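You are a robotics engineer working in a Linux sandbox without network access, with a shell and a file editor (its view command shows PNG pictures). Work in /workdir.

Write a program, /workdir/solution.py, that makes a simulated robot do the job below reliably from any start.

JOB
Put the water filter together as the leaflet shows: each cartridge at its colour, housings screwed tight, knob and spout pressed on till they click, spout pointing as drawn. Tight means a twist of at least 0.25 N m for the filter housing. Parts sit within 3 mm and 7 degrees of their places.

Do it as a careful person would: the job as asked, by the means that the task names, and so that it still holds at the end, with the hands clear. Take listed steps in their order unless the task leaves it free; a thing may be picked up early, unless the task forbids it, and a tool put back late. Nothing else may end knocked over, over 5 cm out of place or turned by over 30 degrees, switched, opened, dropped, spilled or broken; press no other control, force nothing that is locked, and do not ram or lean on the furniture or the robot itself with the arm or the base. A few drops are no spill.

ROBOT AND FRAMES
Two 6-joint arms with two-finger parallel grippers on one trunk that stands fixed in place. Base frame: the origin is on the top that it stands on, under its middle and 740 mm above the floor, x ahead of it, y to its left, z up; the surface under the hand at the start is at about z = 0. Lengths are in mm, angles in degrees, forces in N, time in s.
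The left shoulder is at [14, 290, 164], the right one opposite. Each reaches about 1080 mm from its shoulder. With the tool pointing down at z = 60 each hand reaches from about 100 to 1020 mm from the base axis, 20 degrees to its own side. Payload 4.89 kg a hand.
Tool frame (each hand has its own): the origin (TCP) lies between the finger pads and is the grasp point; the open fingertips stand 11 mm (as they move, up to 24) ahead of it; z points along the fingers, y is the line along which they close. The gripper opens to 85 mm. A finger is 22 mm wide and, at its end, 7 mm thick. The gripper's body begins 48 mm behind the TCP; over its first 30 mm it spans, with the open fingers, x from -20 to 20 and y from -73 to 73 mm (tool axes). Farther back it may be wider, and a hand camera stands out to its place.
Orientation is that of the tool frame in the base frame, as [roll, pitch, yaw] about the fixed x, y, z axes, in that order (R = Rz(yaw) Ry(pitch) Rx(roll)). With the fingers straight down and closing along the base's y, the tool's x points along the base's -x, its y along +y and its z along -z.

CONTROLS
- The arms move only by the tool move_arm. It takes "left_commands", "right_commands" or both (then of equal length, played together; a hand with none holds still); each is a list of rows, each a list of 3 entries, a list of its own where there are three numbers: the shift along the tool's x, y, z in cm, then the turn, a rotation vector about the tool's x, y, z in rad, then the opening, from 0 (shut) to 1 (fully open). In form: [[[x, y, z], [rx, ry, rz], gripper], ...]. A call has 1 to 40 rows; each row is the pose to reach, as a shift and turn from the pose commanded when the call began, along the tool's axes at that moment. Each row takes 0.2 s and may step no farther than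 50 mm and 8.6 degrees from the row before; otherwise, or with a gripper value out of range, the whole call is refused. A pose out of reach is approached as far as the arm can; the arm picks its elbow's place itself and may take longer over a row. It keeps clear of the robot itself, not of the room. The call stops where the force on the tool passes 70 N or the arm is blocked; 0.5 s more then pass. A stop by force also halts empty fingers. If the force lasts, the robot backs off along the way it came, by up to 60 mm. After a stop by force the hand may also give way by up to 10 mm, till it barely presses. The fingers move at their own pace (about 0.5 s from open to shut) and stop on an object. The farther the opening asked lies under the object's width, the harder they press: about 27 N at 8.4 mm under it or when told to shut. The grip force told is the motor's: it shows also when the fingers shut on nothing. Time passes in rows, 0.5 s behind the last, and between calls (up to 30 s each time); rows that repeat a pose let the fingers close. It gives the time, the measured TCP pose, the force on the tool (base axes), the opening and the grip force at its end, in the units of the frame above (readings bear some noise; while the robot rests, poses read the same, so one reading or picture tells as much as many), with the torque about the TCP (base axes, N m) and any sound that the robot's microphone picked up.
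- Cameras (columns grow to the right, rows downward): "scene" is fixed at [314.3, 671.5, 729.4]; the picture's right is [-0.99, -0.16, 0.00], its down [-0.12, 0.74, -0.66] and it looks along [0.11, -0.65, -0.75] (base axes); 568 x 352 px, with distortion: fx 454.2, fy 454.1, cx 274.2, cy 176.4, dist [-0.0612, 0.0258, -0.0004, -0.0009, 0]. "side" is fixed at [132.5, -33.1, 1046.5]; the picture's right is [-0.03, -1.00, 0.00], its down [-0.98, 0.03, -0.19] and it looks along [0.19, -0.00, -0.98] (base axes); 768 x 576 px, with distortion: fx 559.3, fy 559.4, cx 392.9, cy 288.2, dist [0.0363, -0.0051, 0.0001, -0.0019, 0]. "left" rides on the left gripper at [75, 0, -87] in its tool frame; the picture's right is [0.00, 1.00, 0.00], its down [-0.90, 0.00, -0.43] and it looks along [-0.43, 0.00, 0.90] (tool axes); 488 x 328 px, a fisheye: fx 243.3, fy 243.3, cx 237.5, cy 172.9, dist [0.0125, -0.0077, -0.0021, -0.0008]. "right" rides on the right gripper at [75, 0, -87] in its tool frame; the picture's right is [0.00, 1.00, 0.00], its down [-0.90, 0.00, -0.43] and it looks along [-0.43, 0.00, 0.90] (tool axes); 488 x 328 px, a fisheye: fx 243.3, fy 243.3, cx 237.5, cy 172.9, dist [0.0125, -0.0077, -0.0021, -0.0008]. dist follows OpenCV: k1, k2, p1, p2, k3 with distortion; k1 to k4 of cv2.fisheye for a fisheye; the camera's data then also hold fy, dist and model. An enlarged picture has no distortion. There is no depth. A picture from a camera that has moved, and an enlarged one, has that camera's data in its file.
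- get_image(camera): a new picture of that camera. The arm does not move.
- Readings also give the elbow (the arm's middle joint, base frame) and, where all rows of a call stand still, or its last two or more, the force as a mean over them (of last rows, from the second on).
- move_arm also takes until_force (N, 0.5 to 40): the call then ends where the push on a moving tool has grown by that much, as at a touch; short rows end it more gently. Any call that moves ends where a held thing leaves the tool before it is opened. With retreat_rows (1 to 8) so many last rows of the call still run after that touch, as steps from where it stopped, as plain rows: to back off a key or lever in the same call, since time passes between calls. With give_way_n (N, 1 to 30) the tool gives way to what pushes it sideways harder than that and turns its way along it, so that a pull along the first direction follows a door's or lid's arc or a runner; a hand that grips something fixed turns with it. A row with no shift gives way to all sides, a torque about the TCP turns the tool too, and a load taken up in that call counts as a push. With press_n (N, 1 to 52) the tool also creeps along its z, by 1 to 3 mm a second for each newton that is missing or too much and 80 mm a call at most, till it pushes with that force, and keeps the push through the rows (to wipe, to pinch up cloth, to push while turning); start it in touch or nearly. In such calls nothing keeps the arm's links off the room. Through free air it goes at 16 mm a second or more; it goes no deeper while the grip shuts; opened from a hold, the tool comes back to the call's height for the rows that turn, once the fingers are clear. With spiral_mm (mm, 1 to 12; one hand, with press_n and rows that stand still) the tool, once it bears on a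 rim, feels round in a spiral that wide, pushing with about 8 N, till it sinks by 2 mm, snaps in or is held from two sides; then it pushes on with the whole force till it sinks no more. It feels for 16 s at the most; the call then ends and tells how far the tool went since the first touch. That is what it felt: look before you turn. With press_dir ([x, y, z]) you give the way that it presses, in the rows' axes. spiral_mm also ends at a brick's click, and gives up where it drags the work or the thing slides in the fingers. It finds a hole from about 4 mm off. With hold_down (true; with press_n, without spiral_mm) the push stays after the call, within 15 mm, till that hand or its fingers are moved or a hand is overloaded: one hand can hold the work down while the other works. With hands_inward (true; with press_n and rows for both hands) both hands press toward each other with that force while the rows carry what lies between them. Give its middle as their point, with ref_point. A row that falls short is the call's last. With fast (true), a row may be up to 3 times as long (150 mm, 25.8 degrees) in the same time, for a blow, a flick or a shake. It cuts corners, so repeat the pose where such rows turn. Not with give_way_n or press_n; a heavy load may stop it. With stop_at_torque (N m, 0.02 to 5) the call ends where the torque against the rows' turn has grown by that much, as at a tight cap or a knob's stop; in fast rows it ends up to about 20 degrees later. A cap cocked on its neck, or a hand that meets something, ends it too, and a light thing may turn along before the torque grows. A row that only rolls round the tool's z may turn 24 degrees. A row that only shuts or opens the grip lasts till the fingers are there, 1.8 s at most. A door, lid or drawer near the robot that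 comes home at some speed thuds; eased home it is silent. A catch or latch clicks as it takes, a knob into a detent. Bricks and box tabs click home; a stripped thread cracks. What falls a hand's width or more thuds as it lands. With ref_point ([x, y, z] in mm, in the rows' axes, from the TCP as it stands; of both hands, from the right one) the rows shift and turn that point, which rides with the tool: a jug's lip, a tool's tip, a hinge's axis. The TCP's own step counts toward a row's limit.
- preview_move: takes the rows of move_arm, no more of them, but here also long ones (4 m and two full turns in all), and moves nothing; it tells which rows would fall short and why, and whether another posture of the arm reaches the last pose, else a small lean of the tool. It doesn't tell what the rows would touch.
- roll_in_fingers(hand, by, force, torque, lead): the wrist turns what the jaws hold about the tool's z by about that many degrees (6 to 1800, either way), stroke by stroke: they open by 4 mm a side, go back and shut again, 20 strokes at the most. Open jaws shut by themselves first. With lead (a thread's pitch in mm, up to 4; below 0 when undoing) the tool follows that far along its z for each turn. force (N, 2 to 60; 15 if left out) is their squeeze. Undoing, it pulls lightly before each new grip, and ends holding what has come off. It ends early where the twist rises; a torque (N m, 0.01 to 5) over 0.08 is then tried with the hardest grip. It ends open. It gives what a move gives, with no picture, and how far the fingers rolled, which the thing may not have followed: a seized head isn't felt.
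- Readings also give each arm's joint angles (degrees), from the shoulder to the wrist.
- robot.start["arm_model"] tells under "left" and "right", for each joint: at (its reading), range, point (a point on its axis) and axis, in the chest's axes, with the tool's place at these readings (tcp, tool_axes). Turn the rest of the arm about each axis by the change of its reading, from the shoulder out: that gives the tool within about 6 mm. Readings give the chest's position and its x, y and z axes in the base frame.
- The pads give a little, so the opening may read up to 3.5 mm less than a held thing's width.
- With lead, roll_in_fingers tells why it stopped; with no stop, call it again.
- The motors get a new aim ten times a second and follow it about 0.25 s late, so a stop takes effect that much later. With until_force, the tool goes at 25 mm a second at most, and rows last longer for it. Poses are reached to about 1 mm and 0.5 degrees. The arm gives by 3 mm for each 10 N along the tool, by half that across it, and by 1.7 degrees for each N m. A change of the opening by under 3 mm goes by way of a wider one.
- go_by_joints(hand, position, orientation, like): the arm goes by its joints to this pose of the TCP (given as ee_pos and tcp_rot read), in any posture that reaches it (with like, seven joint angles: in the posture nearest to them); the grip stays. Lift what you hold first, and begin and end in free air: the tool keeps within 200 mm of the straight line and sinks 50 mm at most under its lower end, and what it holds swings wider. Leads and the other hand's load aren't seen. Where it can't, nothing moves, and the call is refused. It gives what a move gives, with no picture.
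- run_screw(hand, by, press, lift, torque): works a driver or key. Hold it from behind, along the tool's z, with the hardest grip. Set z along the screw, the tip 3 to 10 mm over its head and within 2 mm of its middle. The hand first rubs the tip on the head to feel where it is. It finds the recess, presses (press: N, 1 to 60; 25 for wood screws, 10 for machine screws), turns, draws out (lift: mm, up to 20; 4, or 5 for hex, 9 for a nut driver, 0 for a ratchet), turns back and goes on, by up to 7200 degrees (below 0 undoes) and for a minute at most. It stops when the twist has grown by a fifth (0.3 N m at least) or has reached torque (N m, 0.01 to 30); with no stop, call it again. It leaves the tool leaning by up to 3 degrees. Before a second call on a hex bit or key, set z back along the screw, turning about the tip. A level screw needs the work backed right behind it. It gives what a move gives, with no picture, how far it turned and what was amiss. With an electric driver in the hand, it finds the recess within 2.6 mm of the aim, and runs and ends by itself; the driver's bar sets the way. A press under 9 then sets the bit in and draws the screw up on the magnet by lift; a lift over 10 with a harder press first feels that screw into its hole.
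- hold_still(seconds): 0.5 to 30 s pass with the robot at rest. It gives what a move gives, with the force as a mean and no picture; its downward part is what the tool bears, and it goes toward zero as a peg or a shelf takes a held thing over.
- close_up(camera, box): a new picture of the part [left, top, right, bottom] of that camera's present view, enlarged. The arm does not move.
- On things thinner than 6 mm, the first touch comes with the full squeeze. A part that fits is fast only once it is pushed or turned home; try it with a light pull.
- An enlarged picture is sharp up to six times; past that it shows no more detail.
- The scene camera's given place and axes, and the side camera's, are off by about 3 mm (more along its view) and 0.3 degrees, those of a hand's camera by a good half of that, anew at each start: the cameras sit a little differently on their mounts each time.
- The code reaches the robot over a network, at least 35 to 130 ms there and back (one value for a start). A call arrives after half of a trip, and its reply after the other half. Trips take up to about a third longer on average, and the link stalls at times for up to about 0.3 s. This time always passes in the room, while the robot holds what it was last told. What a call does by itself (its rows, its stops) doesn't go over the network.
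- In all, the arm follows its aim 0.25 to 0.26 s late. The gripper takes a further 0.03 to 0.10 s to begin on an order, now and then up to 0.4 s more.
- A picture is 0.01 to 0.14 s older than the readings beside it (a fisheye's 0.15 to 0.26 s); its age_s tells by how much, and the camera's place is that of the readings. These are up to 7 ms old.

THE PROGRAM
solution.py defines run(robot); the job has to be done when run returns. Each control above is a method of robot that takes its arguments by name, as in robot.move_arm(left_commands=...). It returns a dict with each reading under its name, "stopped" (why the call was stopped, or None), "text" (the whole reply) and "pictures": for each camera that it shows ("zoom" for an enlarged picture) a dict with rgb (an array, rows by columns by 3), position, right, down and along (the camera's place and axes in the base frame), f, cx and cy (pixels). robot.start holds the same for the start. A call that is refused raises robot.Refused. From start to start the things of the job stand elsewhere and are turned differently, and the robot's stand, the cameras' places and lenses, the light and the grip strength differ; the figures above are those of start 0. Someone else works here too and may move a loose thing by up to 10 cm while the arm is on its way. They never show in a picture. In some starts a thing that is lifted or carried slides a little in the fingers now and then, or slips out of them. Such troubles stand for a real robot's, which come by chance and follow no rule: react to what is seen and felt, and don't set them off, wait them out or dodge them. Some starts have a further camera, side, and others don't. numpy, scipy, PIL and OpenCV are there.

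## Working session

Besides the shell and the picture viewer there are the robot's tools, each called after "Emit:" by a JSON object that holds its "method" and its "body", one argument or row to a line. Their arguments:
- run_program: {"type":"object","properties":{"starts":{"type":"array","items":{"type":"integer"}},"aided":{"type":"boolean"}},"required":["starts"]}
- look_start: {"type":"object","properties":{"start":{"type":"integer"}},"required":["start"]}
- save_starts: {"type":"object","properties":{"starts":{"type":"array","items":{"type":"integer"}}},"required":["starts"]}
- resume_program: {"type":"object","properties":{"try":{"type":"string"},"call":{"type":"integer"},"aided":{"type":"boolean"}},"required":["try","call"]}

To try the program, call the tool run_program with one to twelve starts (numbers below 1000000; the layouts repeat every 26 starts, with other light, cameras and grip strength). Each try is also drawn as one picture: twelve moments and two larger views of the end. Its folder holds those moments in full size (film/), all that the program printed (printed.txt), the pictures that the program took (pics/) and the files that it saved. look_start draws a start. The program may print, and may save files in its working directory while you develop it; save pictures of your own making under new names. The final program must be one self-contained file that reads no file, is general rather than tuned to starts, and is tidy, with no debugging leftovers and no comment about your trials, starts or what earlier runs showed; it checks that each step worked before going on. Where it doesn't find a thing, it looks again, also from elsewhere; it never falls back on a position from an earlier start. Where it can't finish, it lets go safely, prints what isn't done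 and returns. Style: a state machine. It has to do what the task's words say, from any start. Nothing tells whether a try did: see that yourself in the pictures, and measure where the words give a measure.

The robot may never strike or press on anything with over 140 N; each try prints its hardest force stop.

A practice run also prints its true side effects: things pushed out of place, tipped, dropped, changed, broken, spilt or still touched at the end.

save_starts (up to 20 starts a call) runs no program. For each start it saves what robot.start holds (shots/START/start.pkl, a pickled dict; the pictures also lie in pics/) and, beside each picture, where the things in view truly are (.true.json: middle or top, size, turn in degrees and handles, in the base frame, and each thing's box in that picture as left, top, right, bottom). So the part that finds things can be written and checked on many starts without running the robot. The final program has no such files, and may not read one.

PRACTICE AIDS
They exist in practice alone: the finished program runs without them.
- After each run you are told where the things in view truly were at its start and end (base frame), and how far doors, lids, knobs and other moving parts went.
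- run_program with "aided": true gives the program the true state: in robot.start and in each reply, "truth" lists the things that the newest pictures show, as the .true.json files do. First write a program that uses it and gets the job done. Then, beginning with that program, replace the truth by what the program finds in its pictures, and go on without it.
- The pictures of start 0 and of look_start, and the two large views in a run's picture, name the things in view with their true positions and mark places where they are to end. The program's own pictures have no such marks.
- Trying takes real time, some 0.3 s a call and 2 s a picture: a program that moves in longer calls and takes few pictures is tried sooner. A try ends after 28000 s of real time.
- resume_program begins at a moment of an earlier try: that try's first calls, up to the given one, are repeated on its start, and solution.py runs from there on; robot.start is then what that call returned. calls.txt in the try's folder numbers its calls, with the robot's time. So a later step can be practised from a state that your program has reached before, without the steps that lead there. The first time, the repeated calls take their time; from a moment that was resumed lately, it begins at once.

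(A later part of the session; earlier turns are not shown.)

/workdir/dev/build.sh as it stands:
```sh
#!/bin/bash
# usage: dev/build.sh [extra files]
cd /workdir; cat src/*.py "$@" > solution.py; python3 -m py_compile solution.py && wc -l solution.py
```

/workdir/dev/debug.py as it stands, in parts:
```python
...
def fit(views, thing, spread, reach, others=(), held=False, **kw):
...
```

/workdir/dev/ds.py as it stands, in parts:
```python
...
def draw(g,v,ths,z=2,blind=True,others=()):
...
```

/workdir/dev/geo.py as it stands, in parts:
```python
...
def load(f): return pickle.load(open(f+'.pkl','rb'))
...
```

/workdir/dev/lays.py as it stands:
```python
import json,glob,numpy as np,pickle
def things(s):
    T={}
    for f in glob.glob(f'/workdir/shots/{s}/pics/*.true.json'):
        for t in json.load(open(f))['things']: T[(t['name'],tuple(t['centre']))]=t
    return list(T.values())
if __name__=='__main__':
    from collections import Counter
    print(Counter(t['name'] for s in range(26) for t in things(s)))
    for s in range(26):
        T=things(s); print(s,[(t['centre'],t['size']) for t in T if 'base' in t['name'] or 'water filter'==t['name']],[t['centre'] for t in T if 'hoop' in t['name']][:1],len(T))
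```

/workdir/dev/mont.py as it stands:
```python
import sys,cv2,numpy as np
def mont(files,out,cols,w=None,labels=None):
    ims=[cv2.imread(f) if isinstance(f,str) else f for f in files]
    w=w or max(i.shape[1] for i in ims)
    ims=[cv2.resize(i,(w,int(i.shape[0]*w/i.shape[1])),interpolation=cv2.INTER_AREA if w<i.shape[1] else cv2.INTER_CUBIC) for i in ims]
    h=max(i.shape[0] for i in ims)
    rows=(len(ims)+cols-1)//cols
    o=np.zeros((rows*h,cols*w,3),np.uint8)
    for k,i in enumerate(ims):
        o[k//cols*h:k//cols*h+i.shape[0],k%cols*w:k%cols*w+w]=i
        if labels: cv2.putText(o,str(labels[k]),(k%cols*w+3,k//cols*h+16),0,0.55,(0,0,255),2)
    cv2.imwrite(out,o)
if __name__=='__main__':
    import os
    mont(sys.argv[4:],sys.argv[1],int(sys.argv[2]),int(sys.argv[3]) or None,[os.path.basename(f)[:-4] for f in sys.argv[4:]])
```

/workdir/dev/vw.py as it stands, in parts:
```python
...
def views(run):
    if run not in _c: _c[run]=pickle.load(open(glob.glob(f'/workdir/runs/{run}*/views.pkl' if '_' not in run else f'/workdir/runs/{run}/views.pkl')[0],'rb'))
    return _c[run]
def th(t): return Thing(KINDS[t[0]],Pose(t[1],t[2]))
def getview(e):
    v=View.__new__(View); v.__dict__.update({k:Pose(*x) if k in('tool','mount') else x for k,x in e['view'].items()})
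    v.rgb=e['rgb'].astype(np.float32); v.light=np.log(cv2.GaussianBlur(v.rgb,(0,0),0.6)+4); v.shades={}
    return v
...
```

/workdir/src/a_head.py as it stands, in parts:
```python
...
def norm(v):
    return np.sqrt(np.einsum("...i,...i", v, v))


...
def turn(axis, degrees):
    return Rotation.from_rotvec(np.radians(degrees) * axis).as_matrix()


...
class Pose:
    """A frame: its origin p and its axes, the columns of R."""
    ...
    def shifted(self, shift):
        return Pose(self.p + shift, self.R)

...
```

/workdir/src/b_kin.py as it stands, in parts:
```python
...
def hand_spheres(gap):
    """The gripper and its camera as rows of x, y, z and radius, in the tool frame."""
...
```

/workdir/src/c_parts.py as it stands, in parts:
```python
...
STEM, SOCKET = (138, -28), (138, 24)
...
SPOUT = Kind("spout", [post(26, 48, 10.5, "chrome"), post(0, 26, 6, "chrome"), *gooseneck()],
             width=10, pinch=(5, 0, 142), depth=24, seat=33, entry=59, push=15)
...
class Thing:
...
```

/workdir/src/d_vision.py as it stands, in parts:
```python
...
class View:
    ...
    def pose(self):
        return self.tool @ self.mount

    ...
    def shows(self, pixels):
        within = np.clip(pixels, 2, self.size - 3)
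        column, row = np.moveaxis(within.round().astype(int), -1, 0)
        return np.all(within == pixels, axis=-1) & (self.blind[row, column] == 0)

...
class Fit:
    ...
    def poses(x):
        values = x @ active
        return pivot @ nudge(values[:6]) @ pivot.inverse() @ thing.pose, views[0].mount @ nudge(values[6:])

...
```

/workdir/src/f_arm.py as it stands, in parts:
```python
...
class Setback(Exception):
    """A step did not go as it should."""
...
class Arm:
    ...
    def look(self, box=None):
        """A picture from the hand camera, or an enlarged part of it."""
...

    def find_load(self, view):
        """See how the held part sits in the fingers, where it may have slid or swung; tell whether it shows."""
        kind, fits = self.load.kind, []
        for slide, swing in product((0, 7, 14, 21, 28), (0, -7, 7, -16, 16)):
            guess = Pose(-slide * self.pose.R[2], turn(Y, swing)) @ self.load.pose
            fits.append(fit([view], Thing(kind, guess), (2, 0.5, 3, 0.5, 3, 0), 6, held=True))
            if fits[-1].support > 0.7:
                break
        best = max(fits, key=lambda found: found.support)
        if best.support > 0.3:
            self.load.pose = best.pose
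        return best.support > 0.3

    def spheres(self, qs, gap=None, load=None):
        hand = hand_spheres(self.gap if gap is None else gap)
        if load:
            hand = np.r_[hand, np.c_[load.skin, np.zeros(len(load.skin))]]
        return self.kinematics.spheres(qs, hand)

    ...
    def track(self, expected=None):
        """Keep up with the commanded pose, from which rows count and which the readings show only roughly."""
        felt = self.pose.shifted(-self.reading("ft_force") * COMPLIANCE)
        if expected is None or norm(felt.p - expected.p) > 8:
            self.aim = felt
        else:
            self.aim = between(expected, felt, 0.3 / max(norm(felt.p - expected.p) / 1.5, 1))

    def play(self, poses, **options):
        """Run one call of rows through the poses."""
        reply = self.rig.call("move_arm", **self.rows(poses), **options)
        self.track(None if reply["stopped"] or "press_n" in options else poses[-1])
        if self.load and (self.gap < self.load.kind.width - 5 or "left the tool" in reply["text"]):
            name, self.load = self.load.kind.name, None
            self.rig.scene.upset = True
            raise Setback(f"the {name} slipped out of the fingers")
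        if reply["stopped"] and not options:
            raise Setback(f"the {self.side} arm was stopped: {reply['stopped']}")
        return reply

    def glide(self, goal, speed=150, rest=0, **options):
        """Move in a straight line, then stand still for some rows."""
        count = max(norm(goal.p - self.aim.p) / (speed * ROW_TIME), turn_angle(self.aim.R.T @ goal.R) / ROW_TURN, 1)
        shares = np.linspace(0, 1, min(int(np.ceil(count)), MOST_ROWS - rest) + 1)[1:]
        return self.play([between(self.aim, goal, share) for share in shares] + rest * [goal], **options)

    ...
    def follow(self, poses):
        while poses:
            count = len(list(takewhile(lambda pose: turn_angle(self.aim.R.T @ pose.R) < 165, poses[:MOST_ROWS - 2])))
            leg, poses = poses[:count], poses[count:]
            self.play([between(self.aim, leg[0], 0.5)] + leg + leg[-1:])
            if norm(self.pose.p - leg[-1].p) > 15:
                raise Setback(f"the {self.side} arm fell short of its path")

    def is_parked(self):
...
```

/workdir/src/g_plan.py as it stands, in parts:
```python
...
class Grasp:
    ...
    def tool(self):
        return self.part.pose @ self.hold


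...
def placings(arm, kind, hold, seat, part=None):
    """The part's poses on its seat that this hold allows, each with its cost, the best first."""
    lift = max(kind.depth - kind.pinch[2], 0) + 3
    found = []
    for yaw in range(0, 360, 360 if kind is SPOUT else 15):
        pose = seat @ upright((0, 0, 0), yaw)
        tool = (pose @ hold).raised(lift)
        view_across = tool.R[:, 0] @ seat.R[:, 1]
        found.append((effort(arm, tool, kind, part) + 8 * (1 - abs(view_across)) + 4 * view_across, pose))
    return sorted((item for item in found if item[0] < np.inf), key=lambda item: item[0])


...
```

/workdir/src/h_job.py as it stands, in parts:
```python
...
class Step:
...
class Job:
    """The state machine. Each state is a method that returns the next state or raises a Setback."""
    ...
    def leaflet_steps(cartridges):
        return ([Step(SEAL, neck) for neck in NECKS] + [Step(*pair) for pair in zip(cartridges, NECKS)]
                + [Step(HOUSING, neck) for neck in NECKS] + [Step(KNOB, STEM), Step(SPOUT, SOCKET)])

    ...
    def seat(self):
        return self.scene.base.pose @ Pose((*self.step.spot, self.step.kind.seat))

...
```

```bash
cd /workdir && cat > dev/ed.py <<'EOF'
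import glob
def _f(k): return glob.glob(f'/workdir/src/{k}_*.py')[0] if len(k)==1 else k
def sub(k,a,b,n=1):
    f=_f(k); s=open(f).read(); assert s.count(a)==n,(f,a,s.count(a)); open(f,'w').write(s.replace(a,b))
def span(k,a,b,new):
    """replace from a up to (not including) b"""
    f=_f(k); s=open(f).read(); assert s.count(a)==1,(f,a,s.count(a)); i=s.index(a); j=s.index(b,i+1) if b else len(s); open(f,'w').write(s[:i]+new+s[j:])
EOF
cd dev && python3 - <<'EOF'
from ed import *
span('f','    def find_load(self, view):','    def spheres(self, qs','''    def find_load(self, view):
        """See how the held part sits in the fingers, where it may have slid or swung; tell whether it shows."""
        def refined(pose):
            return fit([view], Thing(self.load.kind, pose), (2, 0.5, 2, 0.5, 3, 0), 6, held=True)

        best = refined(self.load.pose)
        if best.support < 0.75:
            slipped = max((refined(Pose(-slide * self.pose.R[2], turn(Y, swing)) @ self.load.pose)
                           for slide, swing in product((0, 6, 12, 18, 26), (0, -7, 7, -16, 16))),
                          key=lambda found: found.evidence)
            if slipped.evidence > best.evidence + 6:
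                best = refined(refined(slipped.pose).pose)
        if best.support > 0.3:
            self.load.pose = best.pose
        return best.support > 0.3

''')
sub('f','''        self.track(None if reply["stopped"] or "press_n" in options else poses[-1])
''','''        fell_short = "out of reach" in reply["text"]
        self.track(None if fell_short or reply["stopped"] or "press_n" in options else poses[-1])
''')
sub('f','''        if reply["stopped"] and not options:
            raise Setback(f"the {self.side} arm was stopped: {reply['stopped']}")
''','''        if fell_short or reply["stopped"] and not options:
            raise Setback(f"the {self.side} arm did not get to its goal: {reply['stopped'] or 'out of reach'}")
''')
sub('f','''            if norm(self.pose.p - leg[-1].p) > 15:
                raise Setback(f"the {self.side} arm fell short of its path")
''','')
sub('g','''    lift = max(kind.depth - kind.pinch[2], 0) + 3
''','''    hand = hand_spheres(kind.width)
    lift = 3.5 - min((hold(hand[:, :3])[:, 2] - hand[:, 3]).min(), 0)
''')
EOF
cd ..; dev/build.sh dev/debug.py
```

```text
1644 solution.py
```

Emit:
{"method": "run_program", "body": {
  "starts": [1,2,4],
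  "aided": true
}}

```text
start 1: the program ran to its end; ended at 655 s after 283 calls; force stops 0; side effects: none; picture: runs/017_start1/film.png
truly, at the start (base frame, mm): filter seal middle [276.0, 183.0, 20.0], turned 70.0 degrees; sediment cartridge middle [459.0, 297.0, 45.0], turned -116.0 degrees; filter seal middle [250.0, 113.0, 20.0], turned 70.0 degrees; carbon cartridge middle [364.0, 296.0, 45.0], turned -101.0 degrees; filter seal middle [225.0, 42.0, 20.0], turned 70.0 degrees; mineral cartridge middle [426.0, 365.0, 45.0], turned -71.0 degrees; filter housing middle [204.0, -219.0, 59.0], turned 5.0 degrees; filter housing middle [326.0, -338.0, 59.0], turned 22.0 degrees; filter housing middle [290.0, -166.0, 59.0], turned -64.0 degrees; filter spout middle [495.0, -338.0, 101.0], turned -71.0 degrees; filter tap knob middle [166.0, -60.0, 12.0], turned -107.0 degrees; spout holder middle [486.0, -310.0, 23.0], turned -96.0 degrees; water filter leaflet middle [631.0, 15.0, 133.0], turned -83.0 degrees; tall plate hoop middle [506.0, -580.0, 64.0], turned -90.0 degrees; tall plate hoop middle [464.0, -580.0, 64.0], turned -90.0 degrees; tall plate hoop middle [422.0, -580.0, 64.0], turned -90.0 degrees
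truly, at the end (base frame, mm): filter seal middle [403.0, 149.0, 33.0], turned 11.0 degrees; sediment cartridge middle [404.0, 149.0, 92.0], turned -175.0 degrees; filter seal middle [403.0, 64.0, 33.0], turned 11.0 degrees; carbon cartridge middle [403.0, 64.0, 92.0], turned -101.0 degrees; filter seal middle [403.0, -20.0, 33.0], turned 8.0 degrees; mineral cartridge middle [404.0, -21.0, 92.0], turned -71.0 degrees; filter housing middle [403.0, 149.0, 93.0], turned -4.0 degrees; filter housing middle [403.0, 64.0, 93.0], turned -21.0 degrees; filter housing middle [403.0, -21.0, 93.0], turned -101.0 degrees; filter spout middle [427.0, -137.0, 114.0], turned -90.0 degrees; filter tap knob middle [375.0, -109.0, 47.0], turned -108.0 degrees
The water filter is assembled.
t 654.5 real 982 calls 283

start 2: the program ran to its end; ended at 705 s after 292 calls; force stops 0; side effects: none; picture: runs/017_start2/film.png
truly, at the start (base frame, mm): filter seal middle [272.0, 210.0, 20.0], turned 61.0 degrees; sediment cartridge middle [435.0, 365.0, 45.0], turned -126.0 degrees; filter seal middle [235.0, 144.0, 20.0], turned 61.0 degrees; carbon cartridge middle [584.0, 423.0, 45.0], turned -154.0 degrees; filter seal middle [198.0, 79.0, 20.0], turned 61.0 degrees; mineral cartridge middle [293.0, 376.0, 45.0], turned 126.0 degrees; filter housing middle [247.0, -111.0, 59.0], turned 94.0 degrees; filter housing middle [367.0, -249.0, 59.0], turned 120.0 degrees; filter housing middle [375.0, -149.0, 59.0], turned 125.0 degrees; filter spout middle [549.0, -219.0, 101.0], turned -39.0 degrees; filter tap knob middle [306.0, -11.0, 12.0], turned 164.0 degrees; spout holder middle [526.0, -201.0, 23.0], turned -64.0 degrees; water filter leaflet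 middle [638.0, 146.0, 133.0], turned -90.0 degrees; tall plate hoop middle [506.0, -480.0, 64.0], turned -90.0 degrees; tall plate hoop middle [464.0, -480.0, 64.0], turned -90.0 degrees; tall plate hoop middle [422.0, -480.0, 64.0], turned -90.0 degrees
truly, at the end (base frame, mm): filter seal middle [400.0, 250.0, 33.0], turned 15.0 degrees; sediment cartridge middle [400.0, 250.0, 92.0], turned -125.0 degrees; filter seal middle [401.0, 165.0, 33.0], turned 14.0 degrees; carbon cartridge middle [401.0, 165.0, 92.0], turned -140.0 degrees; filter seal middle [400.0, 80.0, 33.0], turned 165.0 degrees; mineral cartridge middle [400.0, 79.0, 92.0], turned 125.0 degrees; filter housing middle [400.0, 250.0, 93.0], turned 132.0 degrees; filter housing middle [400.0, 165.0, 93.0], turned 78.0 degrees; filter housing middle [400.0, 80.0, 93.0], turned 84.0 degrees; filter spout middle [424.0, -35.0, 114.0], turned -91.0 degrees; filter tap knob middle [372.0, -8.0, 47.0], turned -1.0 degrees
The water filter is assembled.
t 705.3 real 1071 calls 292

start 4: the program ran to its end; ended at 610 s after 268 calls; force stops 0; side effects: none; picture: runs/017_start4/film.png
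truly, at the start (base frame, mm): filter seal middle [275.0, 312.0, 20.0], turned 90.0 degrees; sediment cartridge middle [450.0, 488.0, 45.0], turned 30.0 degrees; filter seal middle [275.0, 237.0, 20.0], turned 90.0 degrees; carbon cartridge middle [506.0, 386.0, 45.0], turned 169.0 degrees; filter seal middle [275.0, 162.0, 20.0], turned 90.0 degrees; mineral cartridge middle [440.0, 398.0, 45.0], turned 166.0 degrees; filter housing middle [203.0, -86.0, 59.0], turned -62.0 degrees; filter housing middle [296.0, -131.0, 59.0], turned 110.0 degrees; filter housing middle [383.0, -73.0, 59.0], turned -173.0 degrees; filter spout middle [581.0, -111.0, 101.0], turned -87.0 degrees; filter tap knob middle [265.0, 10.0, 12.0], turned 170.0 degrees; spout holder middle [580.0, -82.0, 23.0], turned -112.0 degrees; water filter leaflet middle [663.0, 230.0, 133.0], turned -90.0 degrees; water filter base middle [413.0, 180.0, 32.0], turned -90.0 degrees; seal board middle [275.0, 237.0, 9.0], turned -90.0 degrees
truly, at the end (base frame, mm): filter seal middle [402.0, 215.0, 33.0], turned 15.0 degrees; sediment cartridge middle [402.0, 300.0, 92.0], turned 31.0 degrees; filter seal middle [402.0, 300.0, 33.0], turned 14.0 degrees; carbon cartridge middle [403.0, 215.0, 92.0], turned 169.0 degrees; filter seal middle [402.0, 129.0, 33.0], turned 165.0 degrees; mineral cartridge middle [403.0, 130.0, 92.0], turned 167.0 degrees; filter housing middle [402.0, 300.0, 93.0], turned -69.0 degrees; filter housing middle [402.0, 130.0, 93.0], turned 128.0 degrees; filter housing middle [402.0, 215.0, 93.0], turned 143.0 degrees; filter spout middle [426.0, 14.0, 114.0], turned -90.0 degrees; filter tap knob middle [374.0, 42.0, 47.0], turned -9.0 degrees
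The water filter is assembled.
t 610.3 real 916 calls 268
```

View /workdir/runs/017_start4/film.png

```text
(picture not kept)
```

```bash
cd /workdir && cp solution.py dev/sol_017_debug.py; awk '/^INSERT \[8/{f=1} f' runs/017_start4/log.txt | grep -vE "look|^CARRY|^AIM|^GRASP" | cut -c1-330
```

```text
INSERT [8 housing sb0] t=471 real=693 #223
   #224 l1  [404.8, 128.9, 254.5] [179.9, -0.1, -149.8] F [-0.5, 0.5, -1.3] Mz -0.01 gap 53.9 
   #225 l18 {'until_force': 3} [403.7, 129.3, 165.1] [179.9, -0.1, -149.8] F [-0.5, -0.3, 0.2] Mz -0.02 gap 53.9 
   #226 l14 {'until_force': 3} [403.6, 130.4, 151.3] [179.9, -0.1, -149.8] F [-0.6, 2.6, -0.3] Mz -0.02 gap 53.9 stopped in row 9 (left hand): touch
SCREW [8 housing sb0] t=479 real=706 #226
   #227 l8 {'press_n': 8} [403.6, 130.4, 151.3] [179.9, -0.1, -149.8] F [-2.3, 0.8, 4.9] Mz -0.02 gap 53.9 
   #228 l1  [403.6, 130.4, 151.3] [179.9, -0.1, -149.8] F [-2.4, 1.8, 2.8] Mz 0.02 gap 53.9 
   #229 l0 {'hand': 'left', 'by': 1500, 'force': 20, 'torque': 0.4, 'lead': 3} [402.1, 129.5, 144.0] [-179.9, -0.1, 71.7] F [0.9, -0.3, -0.7] Mz 0.0 gap 67.6 fingers rolled: 1051.0 | strokes: 8 | stopped: the twist at the wrist rose to the torque asked for
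RELEASE [8 housing sb0] t=551 real=830 #229
   #230 l1  [402.1, 129.5, 144.0] [-179.9, -0.1, 71.7] F [-0.4, 0.2, 0.2] Mz -0.04 gap 73.5 
   #231 l5  [401.9, 129.3, 203.6] [-179.9, 0.0, 71.7] F [-0.3, -0.5, -0.1] Mz 0.0 gap 73.5 
CHECK [8 housing sb0] t=553 real=833 #231
     fit v47 base sup 0.74 at [402.4 179.7   0. ] moved [-1.4  0.3  0. ] turned 0.3 err [ 0.9 -0.3  0. ] tilt 0.0/0  (1)
     fit v47 housing sup 0.64 at [402.1 129.5  37.2] moved [ -0.2  -0.2 -12.4] turned 0.5 err [0.1 0.  2.7] tilt 0.5/0  (4)
CHOOSE [8 housing sb0] t=553 real=835 #232
CHOOSE [9 knob sb0] t=553 real=835 #232
   #234 l8  [264.9, 9.4, 90.5] [180.0, -0.1, 30.0] F [0.1, 0.6, -0.3] Mz -0.02 gap 43.5 
     grasp left slant 0 cost 21 [265.4  10.2  30. ]
     fit v48 knob sup 0.65 at [265.6  10.3   0. ] moved [0.2 0.  0. ] turned 0.0 err [0.6 0.3 0. ] tilt 0.0/0  (1)
   #236 l1  [264.9, 10.2, 78.0] [180.0, -0.1, 30.0] F [-0.2, 1.2, 0.2] Mz 0.0 gap 43.5 
   #237 l10 {'until_force': 4} [265.3, 11.2, 29.2] [180.0, -0.1, 30.0] F [0.7, 0.0, 0.1] Mz 0.0 gap 43.5 
   #238 l1  [265.4, 11.1, 29.2] [180.0, -0.1, 30.0] F [0.5, -0.3, 0.2] Mz 0.0 gap 25.8 
   #239 l5  [265.2, 10.2, 77.9] [180.0, -0.1, 30.0] F [-0.9, -0.1, -0.7] Mz 0.05 gap 25.8 
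   #241 l23  [365.1, 38.4, 136.6] [-179.8, -0.2, -165.9] F [-0.1, -0.6, -1.1] Mz -0.01 gap 25.8 
   #242 l6  [374.7, 41.1, 92.5] [180.0, -0.2, -150.2] F [-0.4, -0.6, 0.0] Mz -0.02 gap 25.8 
ALIGN [9 knob sb0] t=570 real=854 #242
     fit v49 knob HELD sup 0.58 at [376.1  41.4  62.4] moved [-0.9 -0.3 -4.8] turned 1.3 err [ 1.4  0.6 -0.6] tilt 1.4/0  (26)
     fit v49 base sup 0.72 at [403.1 179.4   0. ] moved [ 0.7 -0.3  0. ] turned 0.1 err [ 1.6 -0.6  0. ] tilt 0.0/0  (1)
INSERT [9 knob sb0] t=570 real=856 #243
   #244 l1  [374.7, 41.2, 87.5] [179.9, -0.2, -150.2] F [-0.7, 1.0, -0.4] Mz -0.02 gap 25.8 
   #245 l14 {'until_force': 3} [374.4, 41.1, 74.7] [179.9, -0.2, -150.2] F [-0.1, -0.2, -0.3] Mz 0.01 gap 25.8 stopped in row 8 (left hand): touch
   #246 l8 {'press_n': 15, 'spiral_mm': 4} [373.7, 41.6, 64.3] [179.6, -0.4, -150.3] F [-0.1, -0.5, 1.7] Mz 0.01 gap 25.8 the left tool went since the first touch: [-0.6, 0.1, -0.9] | heard: snap | stopped in row 8 (left hand): it sank and bears again, or is held from two sides; the commanded pose is now the measured one
CLICK [9 knob sb0] t=576 real=869 #246
RELEASE [9 knob sb0] t=576 real=869 #246
   #247 l1  [373.7, 41.6, 64.2] [179.6, -0.4, -150.3] F [-0.8, 0.3, 0.1] Mz -0.02 gap 44.0 
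   #248 l5  [374.1, 41.7, 124.2] [179.6, -0.4, -150.3] F [0.1, 0.7, -0.6] Mz -0.01 gap 44.0 
CHECK [9 knob sb0] t=579 real=871 #248
     fit v50 base sup 0.69 at [402.9 178.8   0. ] moved [-0.2 -0.5  0. ] turned 0.0 err [ 1.4 -1.2  0. ] tilt 0.0/0  (1)
     fit v50 knob sup 0.94 at [374.3  40.9  35.8] moved [-0.6  0.1 -4.2] turned 0.1 err [ 0.3 -1.1  0.8] tilt 0.1/0  (4)
CHOOSE [9 knob sb0] t=579 real=873 #249
CHOOSE [10 spout sb0] t=579 real=873 #249
   #251 l17  [580.4, -87.0, 222.3] [180.0, -0.1, 96.0] F [-0.8, -0.3, 0.3] Mz 0.0 gap 28.1 
     grasp left slant 0 cost 36 [580.6 -87.4 162.6]
     fit v51 spout holder sup 0.75 at [579.4 -83.4   0. ] moved [-0.7 -1.   0. ] turned 0.5 err [-0.6 -1.4  0. ] tilt 0.0/0  (1)
     fit v51 spout sup 0.47 at [580.5 -88.9  20. ] moved [ 0.5 -6.4  0. ] turned 5.8 err [ 4.7 -3.8  0.7] tilt 1.3/1  (1)
   #253 l1  [580.8, -91.0, 211.8] [179.8, 1.3, 102.0] F [0.4, -0.8, 0.6] Mz 0.0 gap 28.1 
   #254 l10 {'until_force': 4} [580.1, -90.2, 162.3] [179.8, 1.3, 101.9] F [0.3, -0.4, 0.6] Mz 0.0 gap 28.1 
   #255 l1  [580.3, -90.2, 162.8] [179.8, 1.2, 101.4] F [0.5, 0.6, 0.3] Mz 0.03 gap 10.2 
   #256 l4  [580.1, -90.3, 210.3] [179.8, 1.3, 101.4] F [-0.3, 0.8, -0.1] Mz -0.02 gap 10.2 
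   #258 l7  [426.6, 35.9, 218.0] [179.8, 0.0, 89.9] F [0.2, -0.1, 0.3] Mz 0.02 gap 10.2 
ALIGN [10 spout sb0] t=591 real=886 #258
     fit v52 spout HELD sup 0.51 at [426.2  24.9  49.8] moved [ 1.9 -1.   0.1] turned 0.6 err [ -0.4  -9.9 -21.5] tilt 6.6/3  (28)
     fit v52 base sup 0.94 at [402.5 179.5   0. ] moved [-0.4  0.7  0. ] turned 0.1 err [ 1.  -0.5  0. ] tilt 0.0/0  (1)
   #260 l1  [426.3, 36.5, 220.1] [180.0, 2.6, 89.5] F [0.4, 0.3, 0.0] Mz -0.06 gap 10.2 
     fit v53 spout HELD sup 0.53 at [428.6  18.7  49.9] moved [-4.8  1.6 -0.2] turned 1.6 err [  0.6 -11.3 -23.8] tilt 8.5/1  (26)
     fit v53 base sup 0.94 at [403.  178.9   0. ] moved [ 0.5 -0.6  0. ] turned 0.1 err [ 1.5 -1.1  0. ] tilt 0.0/0  (1)
INSERT [10 spout sb0] t=594 real=897 #261
   #262 l1  [426.6, 36.3, 214.5] [-179.6, 2.7, 89.5] F [0.0, 1.2, -0.3] Mz -0.02 gap 10.2 
   #263 l21 {'until_force': 3} [426.3, 37.3, 175.7] [-179.5, 2.8, 89.5] F [-3.2, 0.8, -1.1] Mz -0.01 gap 10.2 heard: snap | stopped in row 21 (left hand): touch
CLICK [10 spout sb0] t=603 real=908 #263
RELEASE [10 spout sb0] t=603 real=908 #263
   #264 l1  [427.1, 37.4, 176.7] [-179.6, 2.8, 89.5] F [-0.2, 0.2, -0.3] Mz -0.02 gap 27.6 
   #265 l5  [426.2, 37.1, 237.1] [-179.6, 2.8, 89.5] F [-0.4, -1.0, -0.1] Mz 0.0 gap 27.6 
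CHECK [10 spout sb0] t=606 real=911 #265
     fit v54 base sup 0.85 at [402.3 180.1   0. ] moved [-0.7  1.2  0. ] turned 0.1 err [0.8 0.1 0. ] tilt 0.0/0  (1)
     fit v54 spout sup 0.66 at [426.2  40.6  30. ] moved [ 0.1 -1.5 -3. ] turned 0.9 err [ 0.3 -0.8 -2.7] tilt 0.7/0  (6)
CHOOSE [10 spout sb0] t=606 real=913 #266
FINISH  t=606 real=913 #266
   #268 l15  [109.7, 177.0, 621.2] [179.9, 0.2, 135.4] F [-0.5, -0.3, 0.6] Mz -0.02 gap 27.6 
```

```bash
cd /workdir && for s in 1 2; do awk '/^CHOOSE \[10/{f=1} f' runs/017_start$s/log.txt | grep -E "fit v.* spout|until|press" | cut -c1-230; done; cat > dev/h1.py <<'EOF'
from vw import *
ims=[];lab=[]
for run in sys.argv[1:]:
    seen=set()
    for i,e in enumerate(views(run)):
        if e['done']!=10 or e['state'] in seen or e['state'] not in('aim','align','check'): continue
        seen.add(e['state']); v=getview(e)
        f=max([f for f in e['fits'] if f[0]=='spout'],key=lambda f:f[3]); T=th(f)
        if e['load']: T=Thing(SPOUT,v.tool@th(e['load']).pose)
        im=draw(G,v,[T]); im=cv2.resize(im,(976,656)) if im.shape[1]!=976 else im
        ims.append(im[130:560,300:650]); lab.append(f"{run} {i} {e['state']}")
mont(ims,'/tmp/m.png',3,560,lab)
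EOF
export OMP_NUM_THREADS=1; python3 dev/h1.py 017_start4 017_start1; grep -n -A12 "^def draw" dev/ds.py
```

```text
     fit v58 spout holder sup 0.58 at [ 485.5 -310.4    0. ] moved [-1.8  1.9  0. ] turned 0.4 err [-0.5 -0.4  0. ] tilt 0.0/0  (1)
     fit v58 spout sup 0.29 at [ 486.4 -312.8   20. ] moved [-0.9 -0.4  0. ] turned 1.5 err [ 0.7 -2.5 -0.3] tilt 0.7/1  (1)
   #270 r10 {'until_force': 4} [487.8, -319.7, 162.4] [179.9, -0.5, 109.4] F [0.5, 1.2, -0.1] Mz 0.02 gap 27.9 
     fit v59 spout HELD sup 0.58 at [ 424.5 -108.7   71.1] moved [ 1.1 -0.1 -2.5] turned 0.8 err [-0.4 -3.1 -3.3] tilt 0.8/1  (26)
   #277 r21 {'until_force': 3} [426.9, -115.3, 175.7] [179.9, 0.6, 89.9] F [1.6, 3.5, -3.5] Mz 0.0 gap 10.2 heard: snap | stopped in row 21 (right hand): touch
     fit v60 spout sup 0.54 at [ 426.9 -110.5   30.4] moved [ 0.2 -1.5 -2.6] turned 0.8 err [-0.2 -0.7 -2.3] tilt 0.8/0  (6)
     fit v56 spout holder sup 0.67 at [ 527.  -201.9    0. ] moved [-3.4  0.6  0. ] turned 1.0 err [ 1.  -0.9  0. ] tilt 0.0/0  (1)
     fit v56 spout sup 0.46 at [ 532.8 -204.7   20. ] moved [ 2.4 -2.2  0. ] turned 1.9 err [ 6.5 -2.4  0. ] tilt 0.8/1  (1)
   #277 r10 {'until_force': 4} [534.3, -208.4, 163.3] [179.4, 0.0, 145.9] F [0.0, -0.3, 0.7] Mz 0.01 gap 28.6 
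     fit v57 spout HELD sup 0.67 at [423.7   5.7  73.2] moved [-6.2 -0.8 -1.4] turned 2.0 err [ 0.7 -2.5 -5.5] tilt 5.0/2  (28)
     fit v58 spout HELD sup 0.63 at [425.7  -8.   75.5] moved [-1.2 -0.1  0.5] turned 0.4 err [ 0.5 -2.8 -3.3] tilt 0.4/2  (26)
   #286 r21 {'until_force': 3} [424.2, -13.1, 176.6] [179.6, 2.6, 90.1] F [0.7, -4.3, -0.5] Mz 0.0 gap 10.1 heard: snap | stopped in row 21 (right hand): touch
     fit v59 spout sup 0.63 at [424.9  -9.8  29.9] moved [ 0.3 -1.1 -3.1] turned 0.7 err [ 0.4 -2.4 -2.8] tilt 0.6/0  (6)
24:def draw(g,v,ths,z=2,blind=True,others=()):
25-    im=cv2.resize(v.rgb.astype(np.uint8)[...,::-1],None,fx=z,fy=z,interpolation=cv2.INTER_CUBIC)
26-    if blind:
27-        cs,_=cv2.findContours(cv2.resize(v.blind,None,fx=z,fy=z,interpolation=cv2.INTER_NEAREST),cv2.RETR_LIST,cv2.CHAIN_APPROX_NONE); cv2.drawContours(im,cs,-1,(255,255,0),1)
28-    for t in ths:
29-        if t.kind.colour is None:
30-            for so in t.kind.solids: cv2.polylines(im,[np.round((v.silhouette(so,t.pose)+.5)*z-.5).astype(np.int32)],True,(255,0,255),1)
31-        for col,P,px,n in g['visible_outline'](v,t.kind,v.pose.inverse()@t.pose,others,3):
32-            for u in px: cv2.circle(im,tuple(np.round(((u+.5)*z-.5)*16).astype(int)),12,(255,0,255),-1,cv2.LINE_AA,4)
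33-    return im
34-def truth_things(g,s):
35-    K={'sediment cartridge':g['CARTRIDGES'][0],'carbon cartridge':g['CARTRIDGES'][1],'mineral cartridge':g['CARTRIDGES'][2],'filter housing':g['HOUSING'],'filter tap knob':g['KNOB'],'filter seal':g['SEAL']}
36-    Thing,upright,Pose=g['Thing'],g['upright'],g['Pose']; out=[Thing(g['BASE'],upright(basexy(s)+[.5,0,0],-90))]; T=things(s%26)
```

View /tmp/m.png

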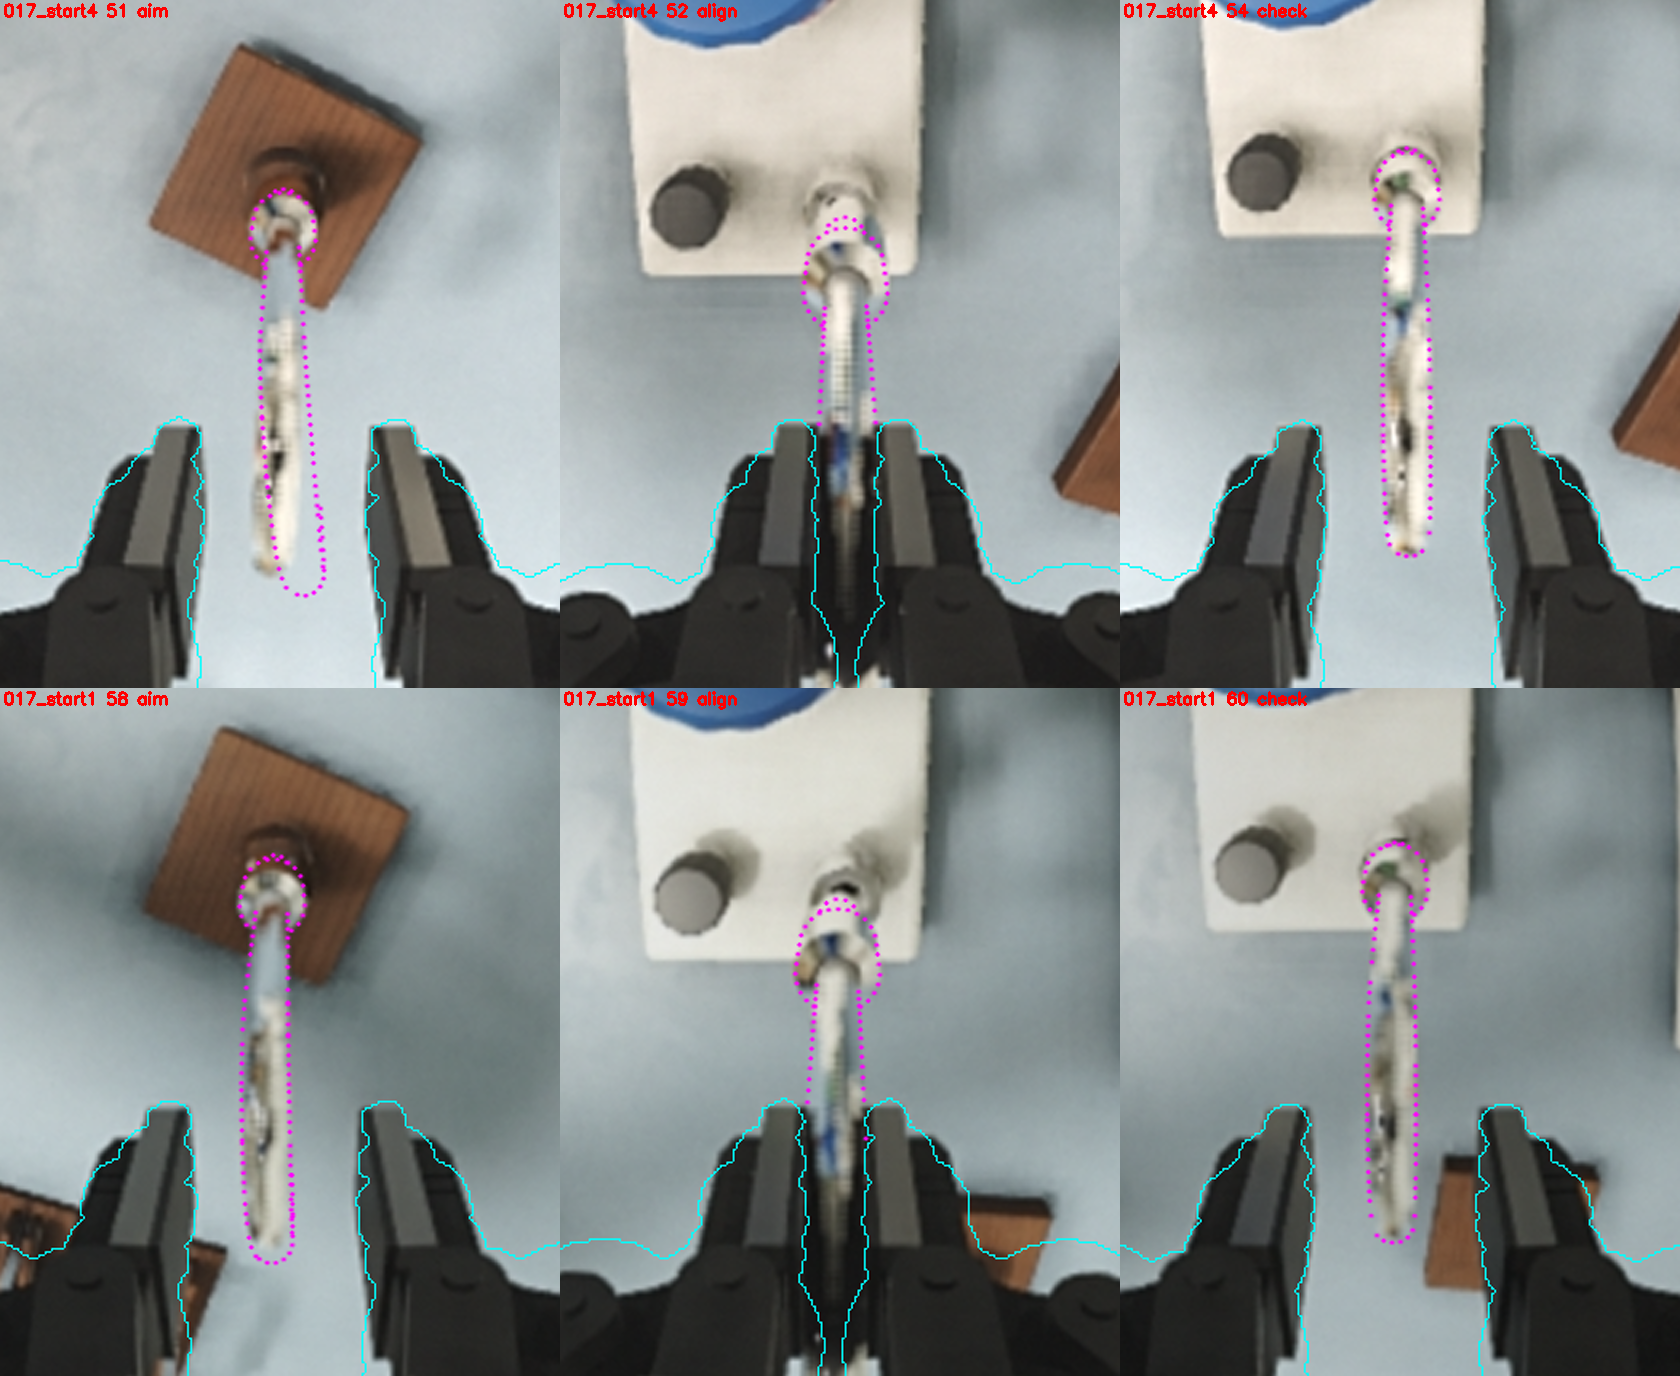

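```bash
cd /workdir && cat > dev/x_spout.py <<'EOF'


def _setup(J):
    Job.leaflet_steps = staticmethod(lambda c: [Step(SPOUT, SOCKET)])
    J.steps = J.leaflet_steps(0)
    aim, carry, align, check = Job.aim, Job.carry, Job.align, Job.check
    def aim2(s): _S['state'] = 'x'; s.arm.look([137, 100, 337, 300]); return aim(s)
    def carry2(s):
        _S['state'] = 'x'; s.arm.look([197, 85, 277, 165]); return carry(s)
    def align2(s):
        _S['state'] = 'x'; s.arm.look([197, 85, 277, 165]); a = s.arm.aim
        s.arm.glide(a.shifted(s.seat.R[:, 0] * 70), rest=1); s.arm.look([197, 85, 277, 165]); s.arm.look(); s.arm.glide(a, rest=1)
        s.arm.find_load = lambda view: True
        return align(s)
    def check2(s): _S['state'] = 'x'; s.arm.look([137, 80, 337, 280]); return check(s)
    Job.aim, Job.carry, Job.align, Job.check = aim2, carry2, align2, check2
EOF
dev/build.sh dev/debug.py dev/x_spout.py
```

```text
1660 solution.py
```

Emit:
{"method": "run_program", "body": {
  "starts": [5,6,7],
  "aided": true
}}

```text
start 5: the program ran to its end; ended at 90 s after 66 calls; force stops 0; side effects: none; picture: runs/018_start5/film.png
truly, at the start (base frame, mm): filter seal middle [203.0, 235.0, 20.0], turned 104.0 degrees; sediment cartridge middle [376.0, 409.0, 45.0], turned -38.0 degrees; filter seal middle [221.0, 162.0, 20.0], turned 104.0 degrees; carbon cartridge middle [400.0, 325.0, 45.0], turned 149.0 degrees; filter seal middle [239.0, 89.0, 20.0], turned 104.0 degrees; mineral cartridge middle [209.0, 323.0, 45.0], turned 82.0 degrees; filter housing middle [207.0, -190.0, 59.0], turned 105.0 degrees; filter housing middle [292.0, -286.0, 59.0], turned -2.0 degrees; filter housing middle [301.0, -156.0, 59.0], turned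 -72.0 degrees; filter spout middle [452.0, -258.0, 101.0], turned -100.0 degrees; filter tap knob middle [163.0, -45.0, 12.0], turned -90.0 degrees; water filter leaflet middle [598.0, 225.0, 133.0], turned -88.0 degrees; spout holder middle [457.0, -230.0, 23.0], turned -125.0 degrees; water filter base middle [363.0, 80.0, 32.0], turned -90.0 degrees
truly, at the end (base frame, mm): filter seal middle [203.0, 235.0, 20.0], turned 104.0 degrees; sediment cartridge middle [376.0, 409.0, 45.0], turned -38.0 degrees; filter seal middle [221.0, 162.0, 20.0], turned 104.0 degrees; carbon cartridge middle [400.0, 325.0, 45.0], turned 149.0 degrees; filter seal middle [239.0, 89.0, 20.0], turned 104.0 degrees; mineral cartridge middle [209.0, 323.0, 45.0], turned 82.0 degrees; filter housing middle [207.0, -190.0, 59.0], turned 105.0 degrees; filter housing middle [292.0, -286.0, 59.0], turned -2.0 degrees; filter housing middle [301.0, -156.0, 59.0], turned -72.0 degrees; filter spout middle [378.0, -86.0, 114.0], turned -91.0 degrees; filter tap knob middle [163.0, -45.0, 12.0], turned -90.0 degrees
The water filter is assembled.
t 90.1 real 127 calls 66

start 6: the program ran to its end; ended at 92 s after 66 calls; force stops 0; side effects: none; picture: runs/018_start6/film.png
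truly, at the start (base frame, mm): filter seal middle [139.0, 208.0, 20.0], turned 96.0 degrees; sediment cartridge middle [192.0, 506.0, 45.0], turned -105.0 degrees; filter seal middle [147.0, 133.0, 20.0], turned 96.0 degrees; carbon cartridge middle [351.0, 408.0, 45.0], turned -99.0 degrees; filter seal middle [155.0, 58.0, 20.0], turned 96.0 degrees; mineral cartridge middle [139.0, 315.0, 45.0], turned -156.0 degrees; filter housing middle [112.0, -161.0, 59.0], turned -129.0 degrees; filter housing middle [209.0, -284.0, 59.0], turned -155.0 degrees; filter housing middle [266.0, -188.0, 59.0], turned 162.0 degrees; filter spout middle [386.0, -210.0, 101.0], turned -87.0 degrees; filter tap knob middle [170.0, -21.0, 12.0], turned -61.0 degrees; water filter leaflet middle [560.0, 40.0, 133.0], turned -93.0 degrees; spout holder middle [385.0, -181.0, 23.0], turned -112.0 degrees; water filter base middle [313.0, 80.0, 32.0], turned -90.0 degrees
truly, at the end (base frame, mm): filter seal middle [139.0, 208.0, 20.0], turned 96.0 degrees; sediment cartridge middle [192.0, 506.0, 45.0], turned -105.0 degrees; filter seal middle [147.0, 133.0, 20.0], turned 96.0 degrees; carbon cartridge middle [351.0, 408.0, 45.0], turned -99.0 degrees; filter seal middle [155.0, 58.0, 20.0], turned 96.0 degrees; mineral cartridge middle [139.0, 315.0, 45.0], turned -156.0 degrees; filter housing middle [112.0, -161.0, 59.0], turned -129.0 degrees; filter housing middle [209.0, -284.0, 59.0], turned -155.0 degrees; filter housing middle [266.0, -188.0, 59.0], turned 162.0 degrees; filter spout middle [329.0, -86.0, 114.0], turned -90.0 degrees; filter tap knob middle [170.0, -21.0, 12.0], turned -61.0 degrees
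The water filter is assembled.
t 91.9 real 115 calls 66

start 7: the program ran to its end; ended at 97 s after 65 calls; force stops 0; side effects: none; picture: runs/018_start7/film.png
truly, at the start (base frame, mm): filter seal middle [259.0, 277.0, 20.0], turned 94.0 degrees; sediment cartridge middle [339.0, 529.0, 45.0], turned 56.0 degrees; filter seal middle [264.0, 203.0, 20.0], turned 94.0 degrees; carbon cartridge middle [499.0, 406.0, 45.0], turned -95.0 degrees; filter seal middle [268.0, 128.0, 20.0], turned 94.0 degrees; mineral cartridge middle [297.0, 401.0, 45.0], turned 172.0 degrees; filter housing middle [281.0, -13.0, 59.0], turned -94.0 degrees; filter housing middle [305.0, -150.0, 59.0], turned 136.0 degrees; filter housing middle [409.0, -55.0, 59.0], turned 91.0 degrees; filter spout middle [522.0, -175.0, 101.0], turned -87.0 degrees; filter tap knob middle [269.0, 51.0, 12.0], turned 118.0 degrees; water filter leaflet middle [630.0, 152.0, 133.0], turned -85.0 degrees; spout holder middle [520.0, -146.0, 23.0], turned -112.0 degrees; water filter base middle [413.0, 180.0, 32.0], turned -90.0 degrees; seal board middle [264.0, 203.0, 9.0], turned -86.0 degrees
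truly, at the end (base frame, mm): filter seal middle [259.0, 277.0, 20.0], turned 94.0 degrees; sediment cartridge middle [339.0, 529.0, 45.0], turned 56.0 degrees; filter seal middle [264.0, 203.0, 20.0], turned 94.0 degrees; carbon cartridge middle [499.0, 406.0, 45.0], turned -95.0 degrees; filter seal middle [268.0, 128.0, 20.0], turned 94.0 degrees; mineral cartridge middle [297.0, 401.0, 45.0], turned 172.0 degrees; filter housing middle [281.0, -13.0, 59.0], turned -94.0 degrees; filter housing middle [305.0, -150.0, 59.0], turned 136.0 degrees; filter housing middle [409.0, -55.0, 59.0], turned 91.0 degrees; filter spout middle [429.0, 14.0, 114.0], turned -90.0 degrees; filter tap knob middle [269.0, 51.0, 12.0], turned 118.0 degrees
The water filter is assembled.
t 96.6 real 138 calls 65
```

```bash
cd /workdir && cat > dev/h1.py <<'EOF'
from vw import *
ims=[];lab=[]
for run in sys.argv[1:]:
    for i,e in enumerate(views(run)):
        if e['state']!='x' or e['view']['is_fisheye']: continue
        v=getview(e); im=v.rgb.astype(np.uint8)[...,::-1]
        ims.append(cv2.resize(im,(330,330),interpolation=cv2.INTER_AREA)); lab.append(f"{run[4:]} {i} {v.rgb.shape[:2]} {v.focal:.0f}")
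mont(ims,'/tmp/m.png',5,330,lab)
EOF
export OMP_NUM_THREADS=1; python3 dev/h1.py 018_start5 018_start6 018_start7; for s in 5 6 7; do awk '/^CHOOSE \[10/{f=1} f' runs/018_start$s/log.txt | grep -E "fit v.* spout|until|press" | cut -c1-200; done
```

```text
     fit v15 spout holder sup 0.73 at [ 456.5 -230.9    0. ] moved [-2.8 -3.9  0. ] turned 0.8 err [-0.5 -0.9  0. ] tilt 0.0/0  (1)
     fit v15 spout sup 0.32 at [ 456.3 -231.4   20. ] moved [-3.1 -4.4  0. ] turned 3.8 err [ 3.6 -1.9 -0.1] tilt 0.4/1  (1)
   #46 r10 {'until_force': 4} [456.6, -236.8, 161.6] [-179.7, -0.2, 87.6] F [-0.6, 0.5, -0.5] Mz 0.04 gap 27.6 
   #59 r21 {'until_force': 3} [379.7, -63.9, 195.7] [-180.0, 0.2, 90.0] F [0.1, 0.5, -0.2] Mz -0.01 gap 10.0 stopped in row 10 (right hand): touch
   #60 r8 {'press_n': 15, 'spiral_mm': 4} [378.9, -61.7, 174.6] [179.8, 0.9, 89.9] F [0.0, 0.0, 1.9] Mz -0.03 gap 10.0 the right tool went since the first touch: [-0.6, 1.3, -0.5] | heard: snap | stop
     fit v22 spout sup 0.76 at [379.4 -59.3  30.4] moved [ 0.3 -1.5 -2.6] turned 1.0 err [ 0.8 -0.5 -2.2] tilt 0.7/0  (6)
     fit v15 spout holder sup 0.76 at [ 383.9 -183.5    0. ] moved [-1.4 -5.3  0. ] turned 1.0 err [-1.1 -2.5  0. ] tilt 0.0/0  (1)
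     fit v15 spout sup 0.55 at [ 385.  -181.2   20. ] moved [-0.4 -3.   0. ] turned 2.3 err [0.2 0.6 0. ] tilt 0.4/1  (1)
   #46 r10 {'until_force': 4} [383.8, -185.9, 162.1] [179.6, -0.1, 93.8] F [0.3, -0.1, -0.2] Mz 0.05 gap 27.7 
   #59 r21 {'until_force': 3} [328.5, -61.9, 175.1] [179.8, 0.0, 90.2] F [-0.5, 2.3, -3.4] Mz -0.02 gap 9.8 heard: snap | stopped in row 21 (right hand): touch
     fit v22 spout sup 0.62 at [328.7 -57.1  39.7] moved [-0.1  1.3 -3.3] turned 1.1 err [ 0.2 -0.5  6.3] tilt 0.8/0  (6)
     fit v15 spout holder sup 0.70 at [ 520.5 -148.2    0. ] moved [-2.1 -1.9  0. ] turned 1.0 err [ 0.5 -2.2  0. ] tilt 0.0/0  (1)
     fit v15 spout sup 0.35 at [ 519.3 -153.8   20.1] moved [-3.3 -7.6  0.1] turned 2.4 err [ 2.7 -5.7  0.4] tilt 2.2/1  (1)
   #44 l10 {'until_force': 4} [523.8, -157.8, 162.6] [-178.0, 0.8, 95.2] F [-0.1, 0.8, 0.5] Mz -0.02 gap 28.0 
   #57 l20 {'until_force': 3} [429.5, 35.5, 201.0] [179.7, -0.1, 89.9] F [0.6, -0.9, -0.2] Mz 0.01 gap 10.0 stopped in row 7 (left hand): touch
   #58 l8 {'press_n': 15, 'spiral_mm': 4} [428.2, 33.1, 175.3] [179.6, 1.5, 89.9] F [3.0, 1.8, 2.4] Mz 0.01 gap 10.0 the left tool went since the first touch: [-1.3, -2.5, -25.7] | heard: snap | stopp
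     fit v22 spout sup 0.59 at [429.7  42.6  39.3] moved [ 0.2  0.9 -3.7] turned 0.7 err [ 0.7 -0.3  6.1] tilt 0.5/0  (6)
```

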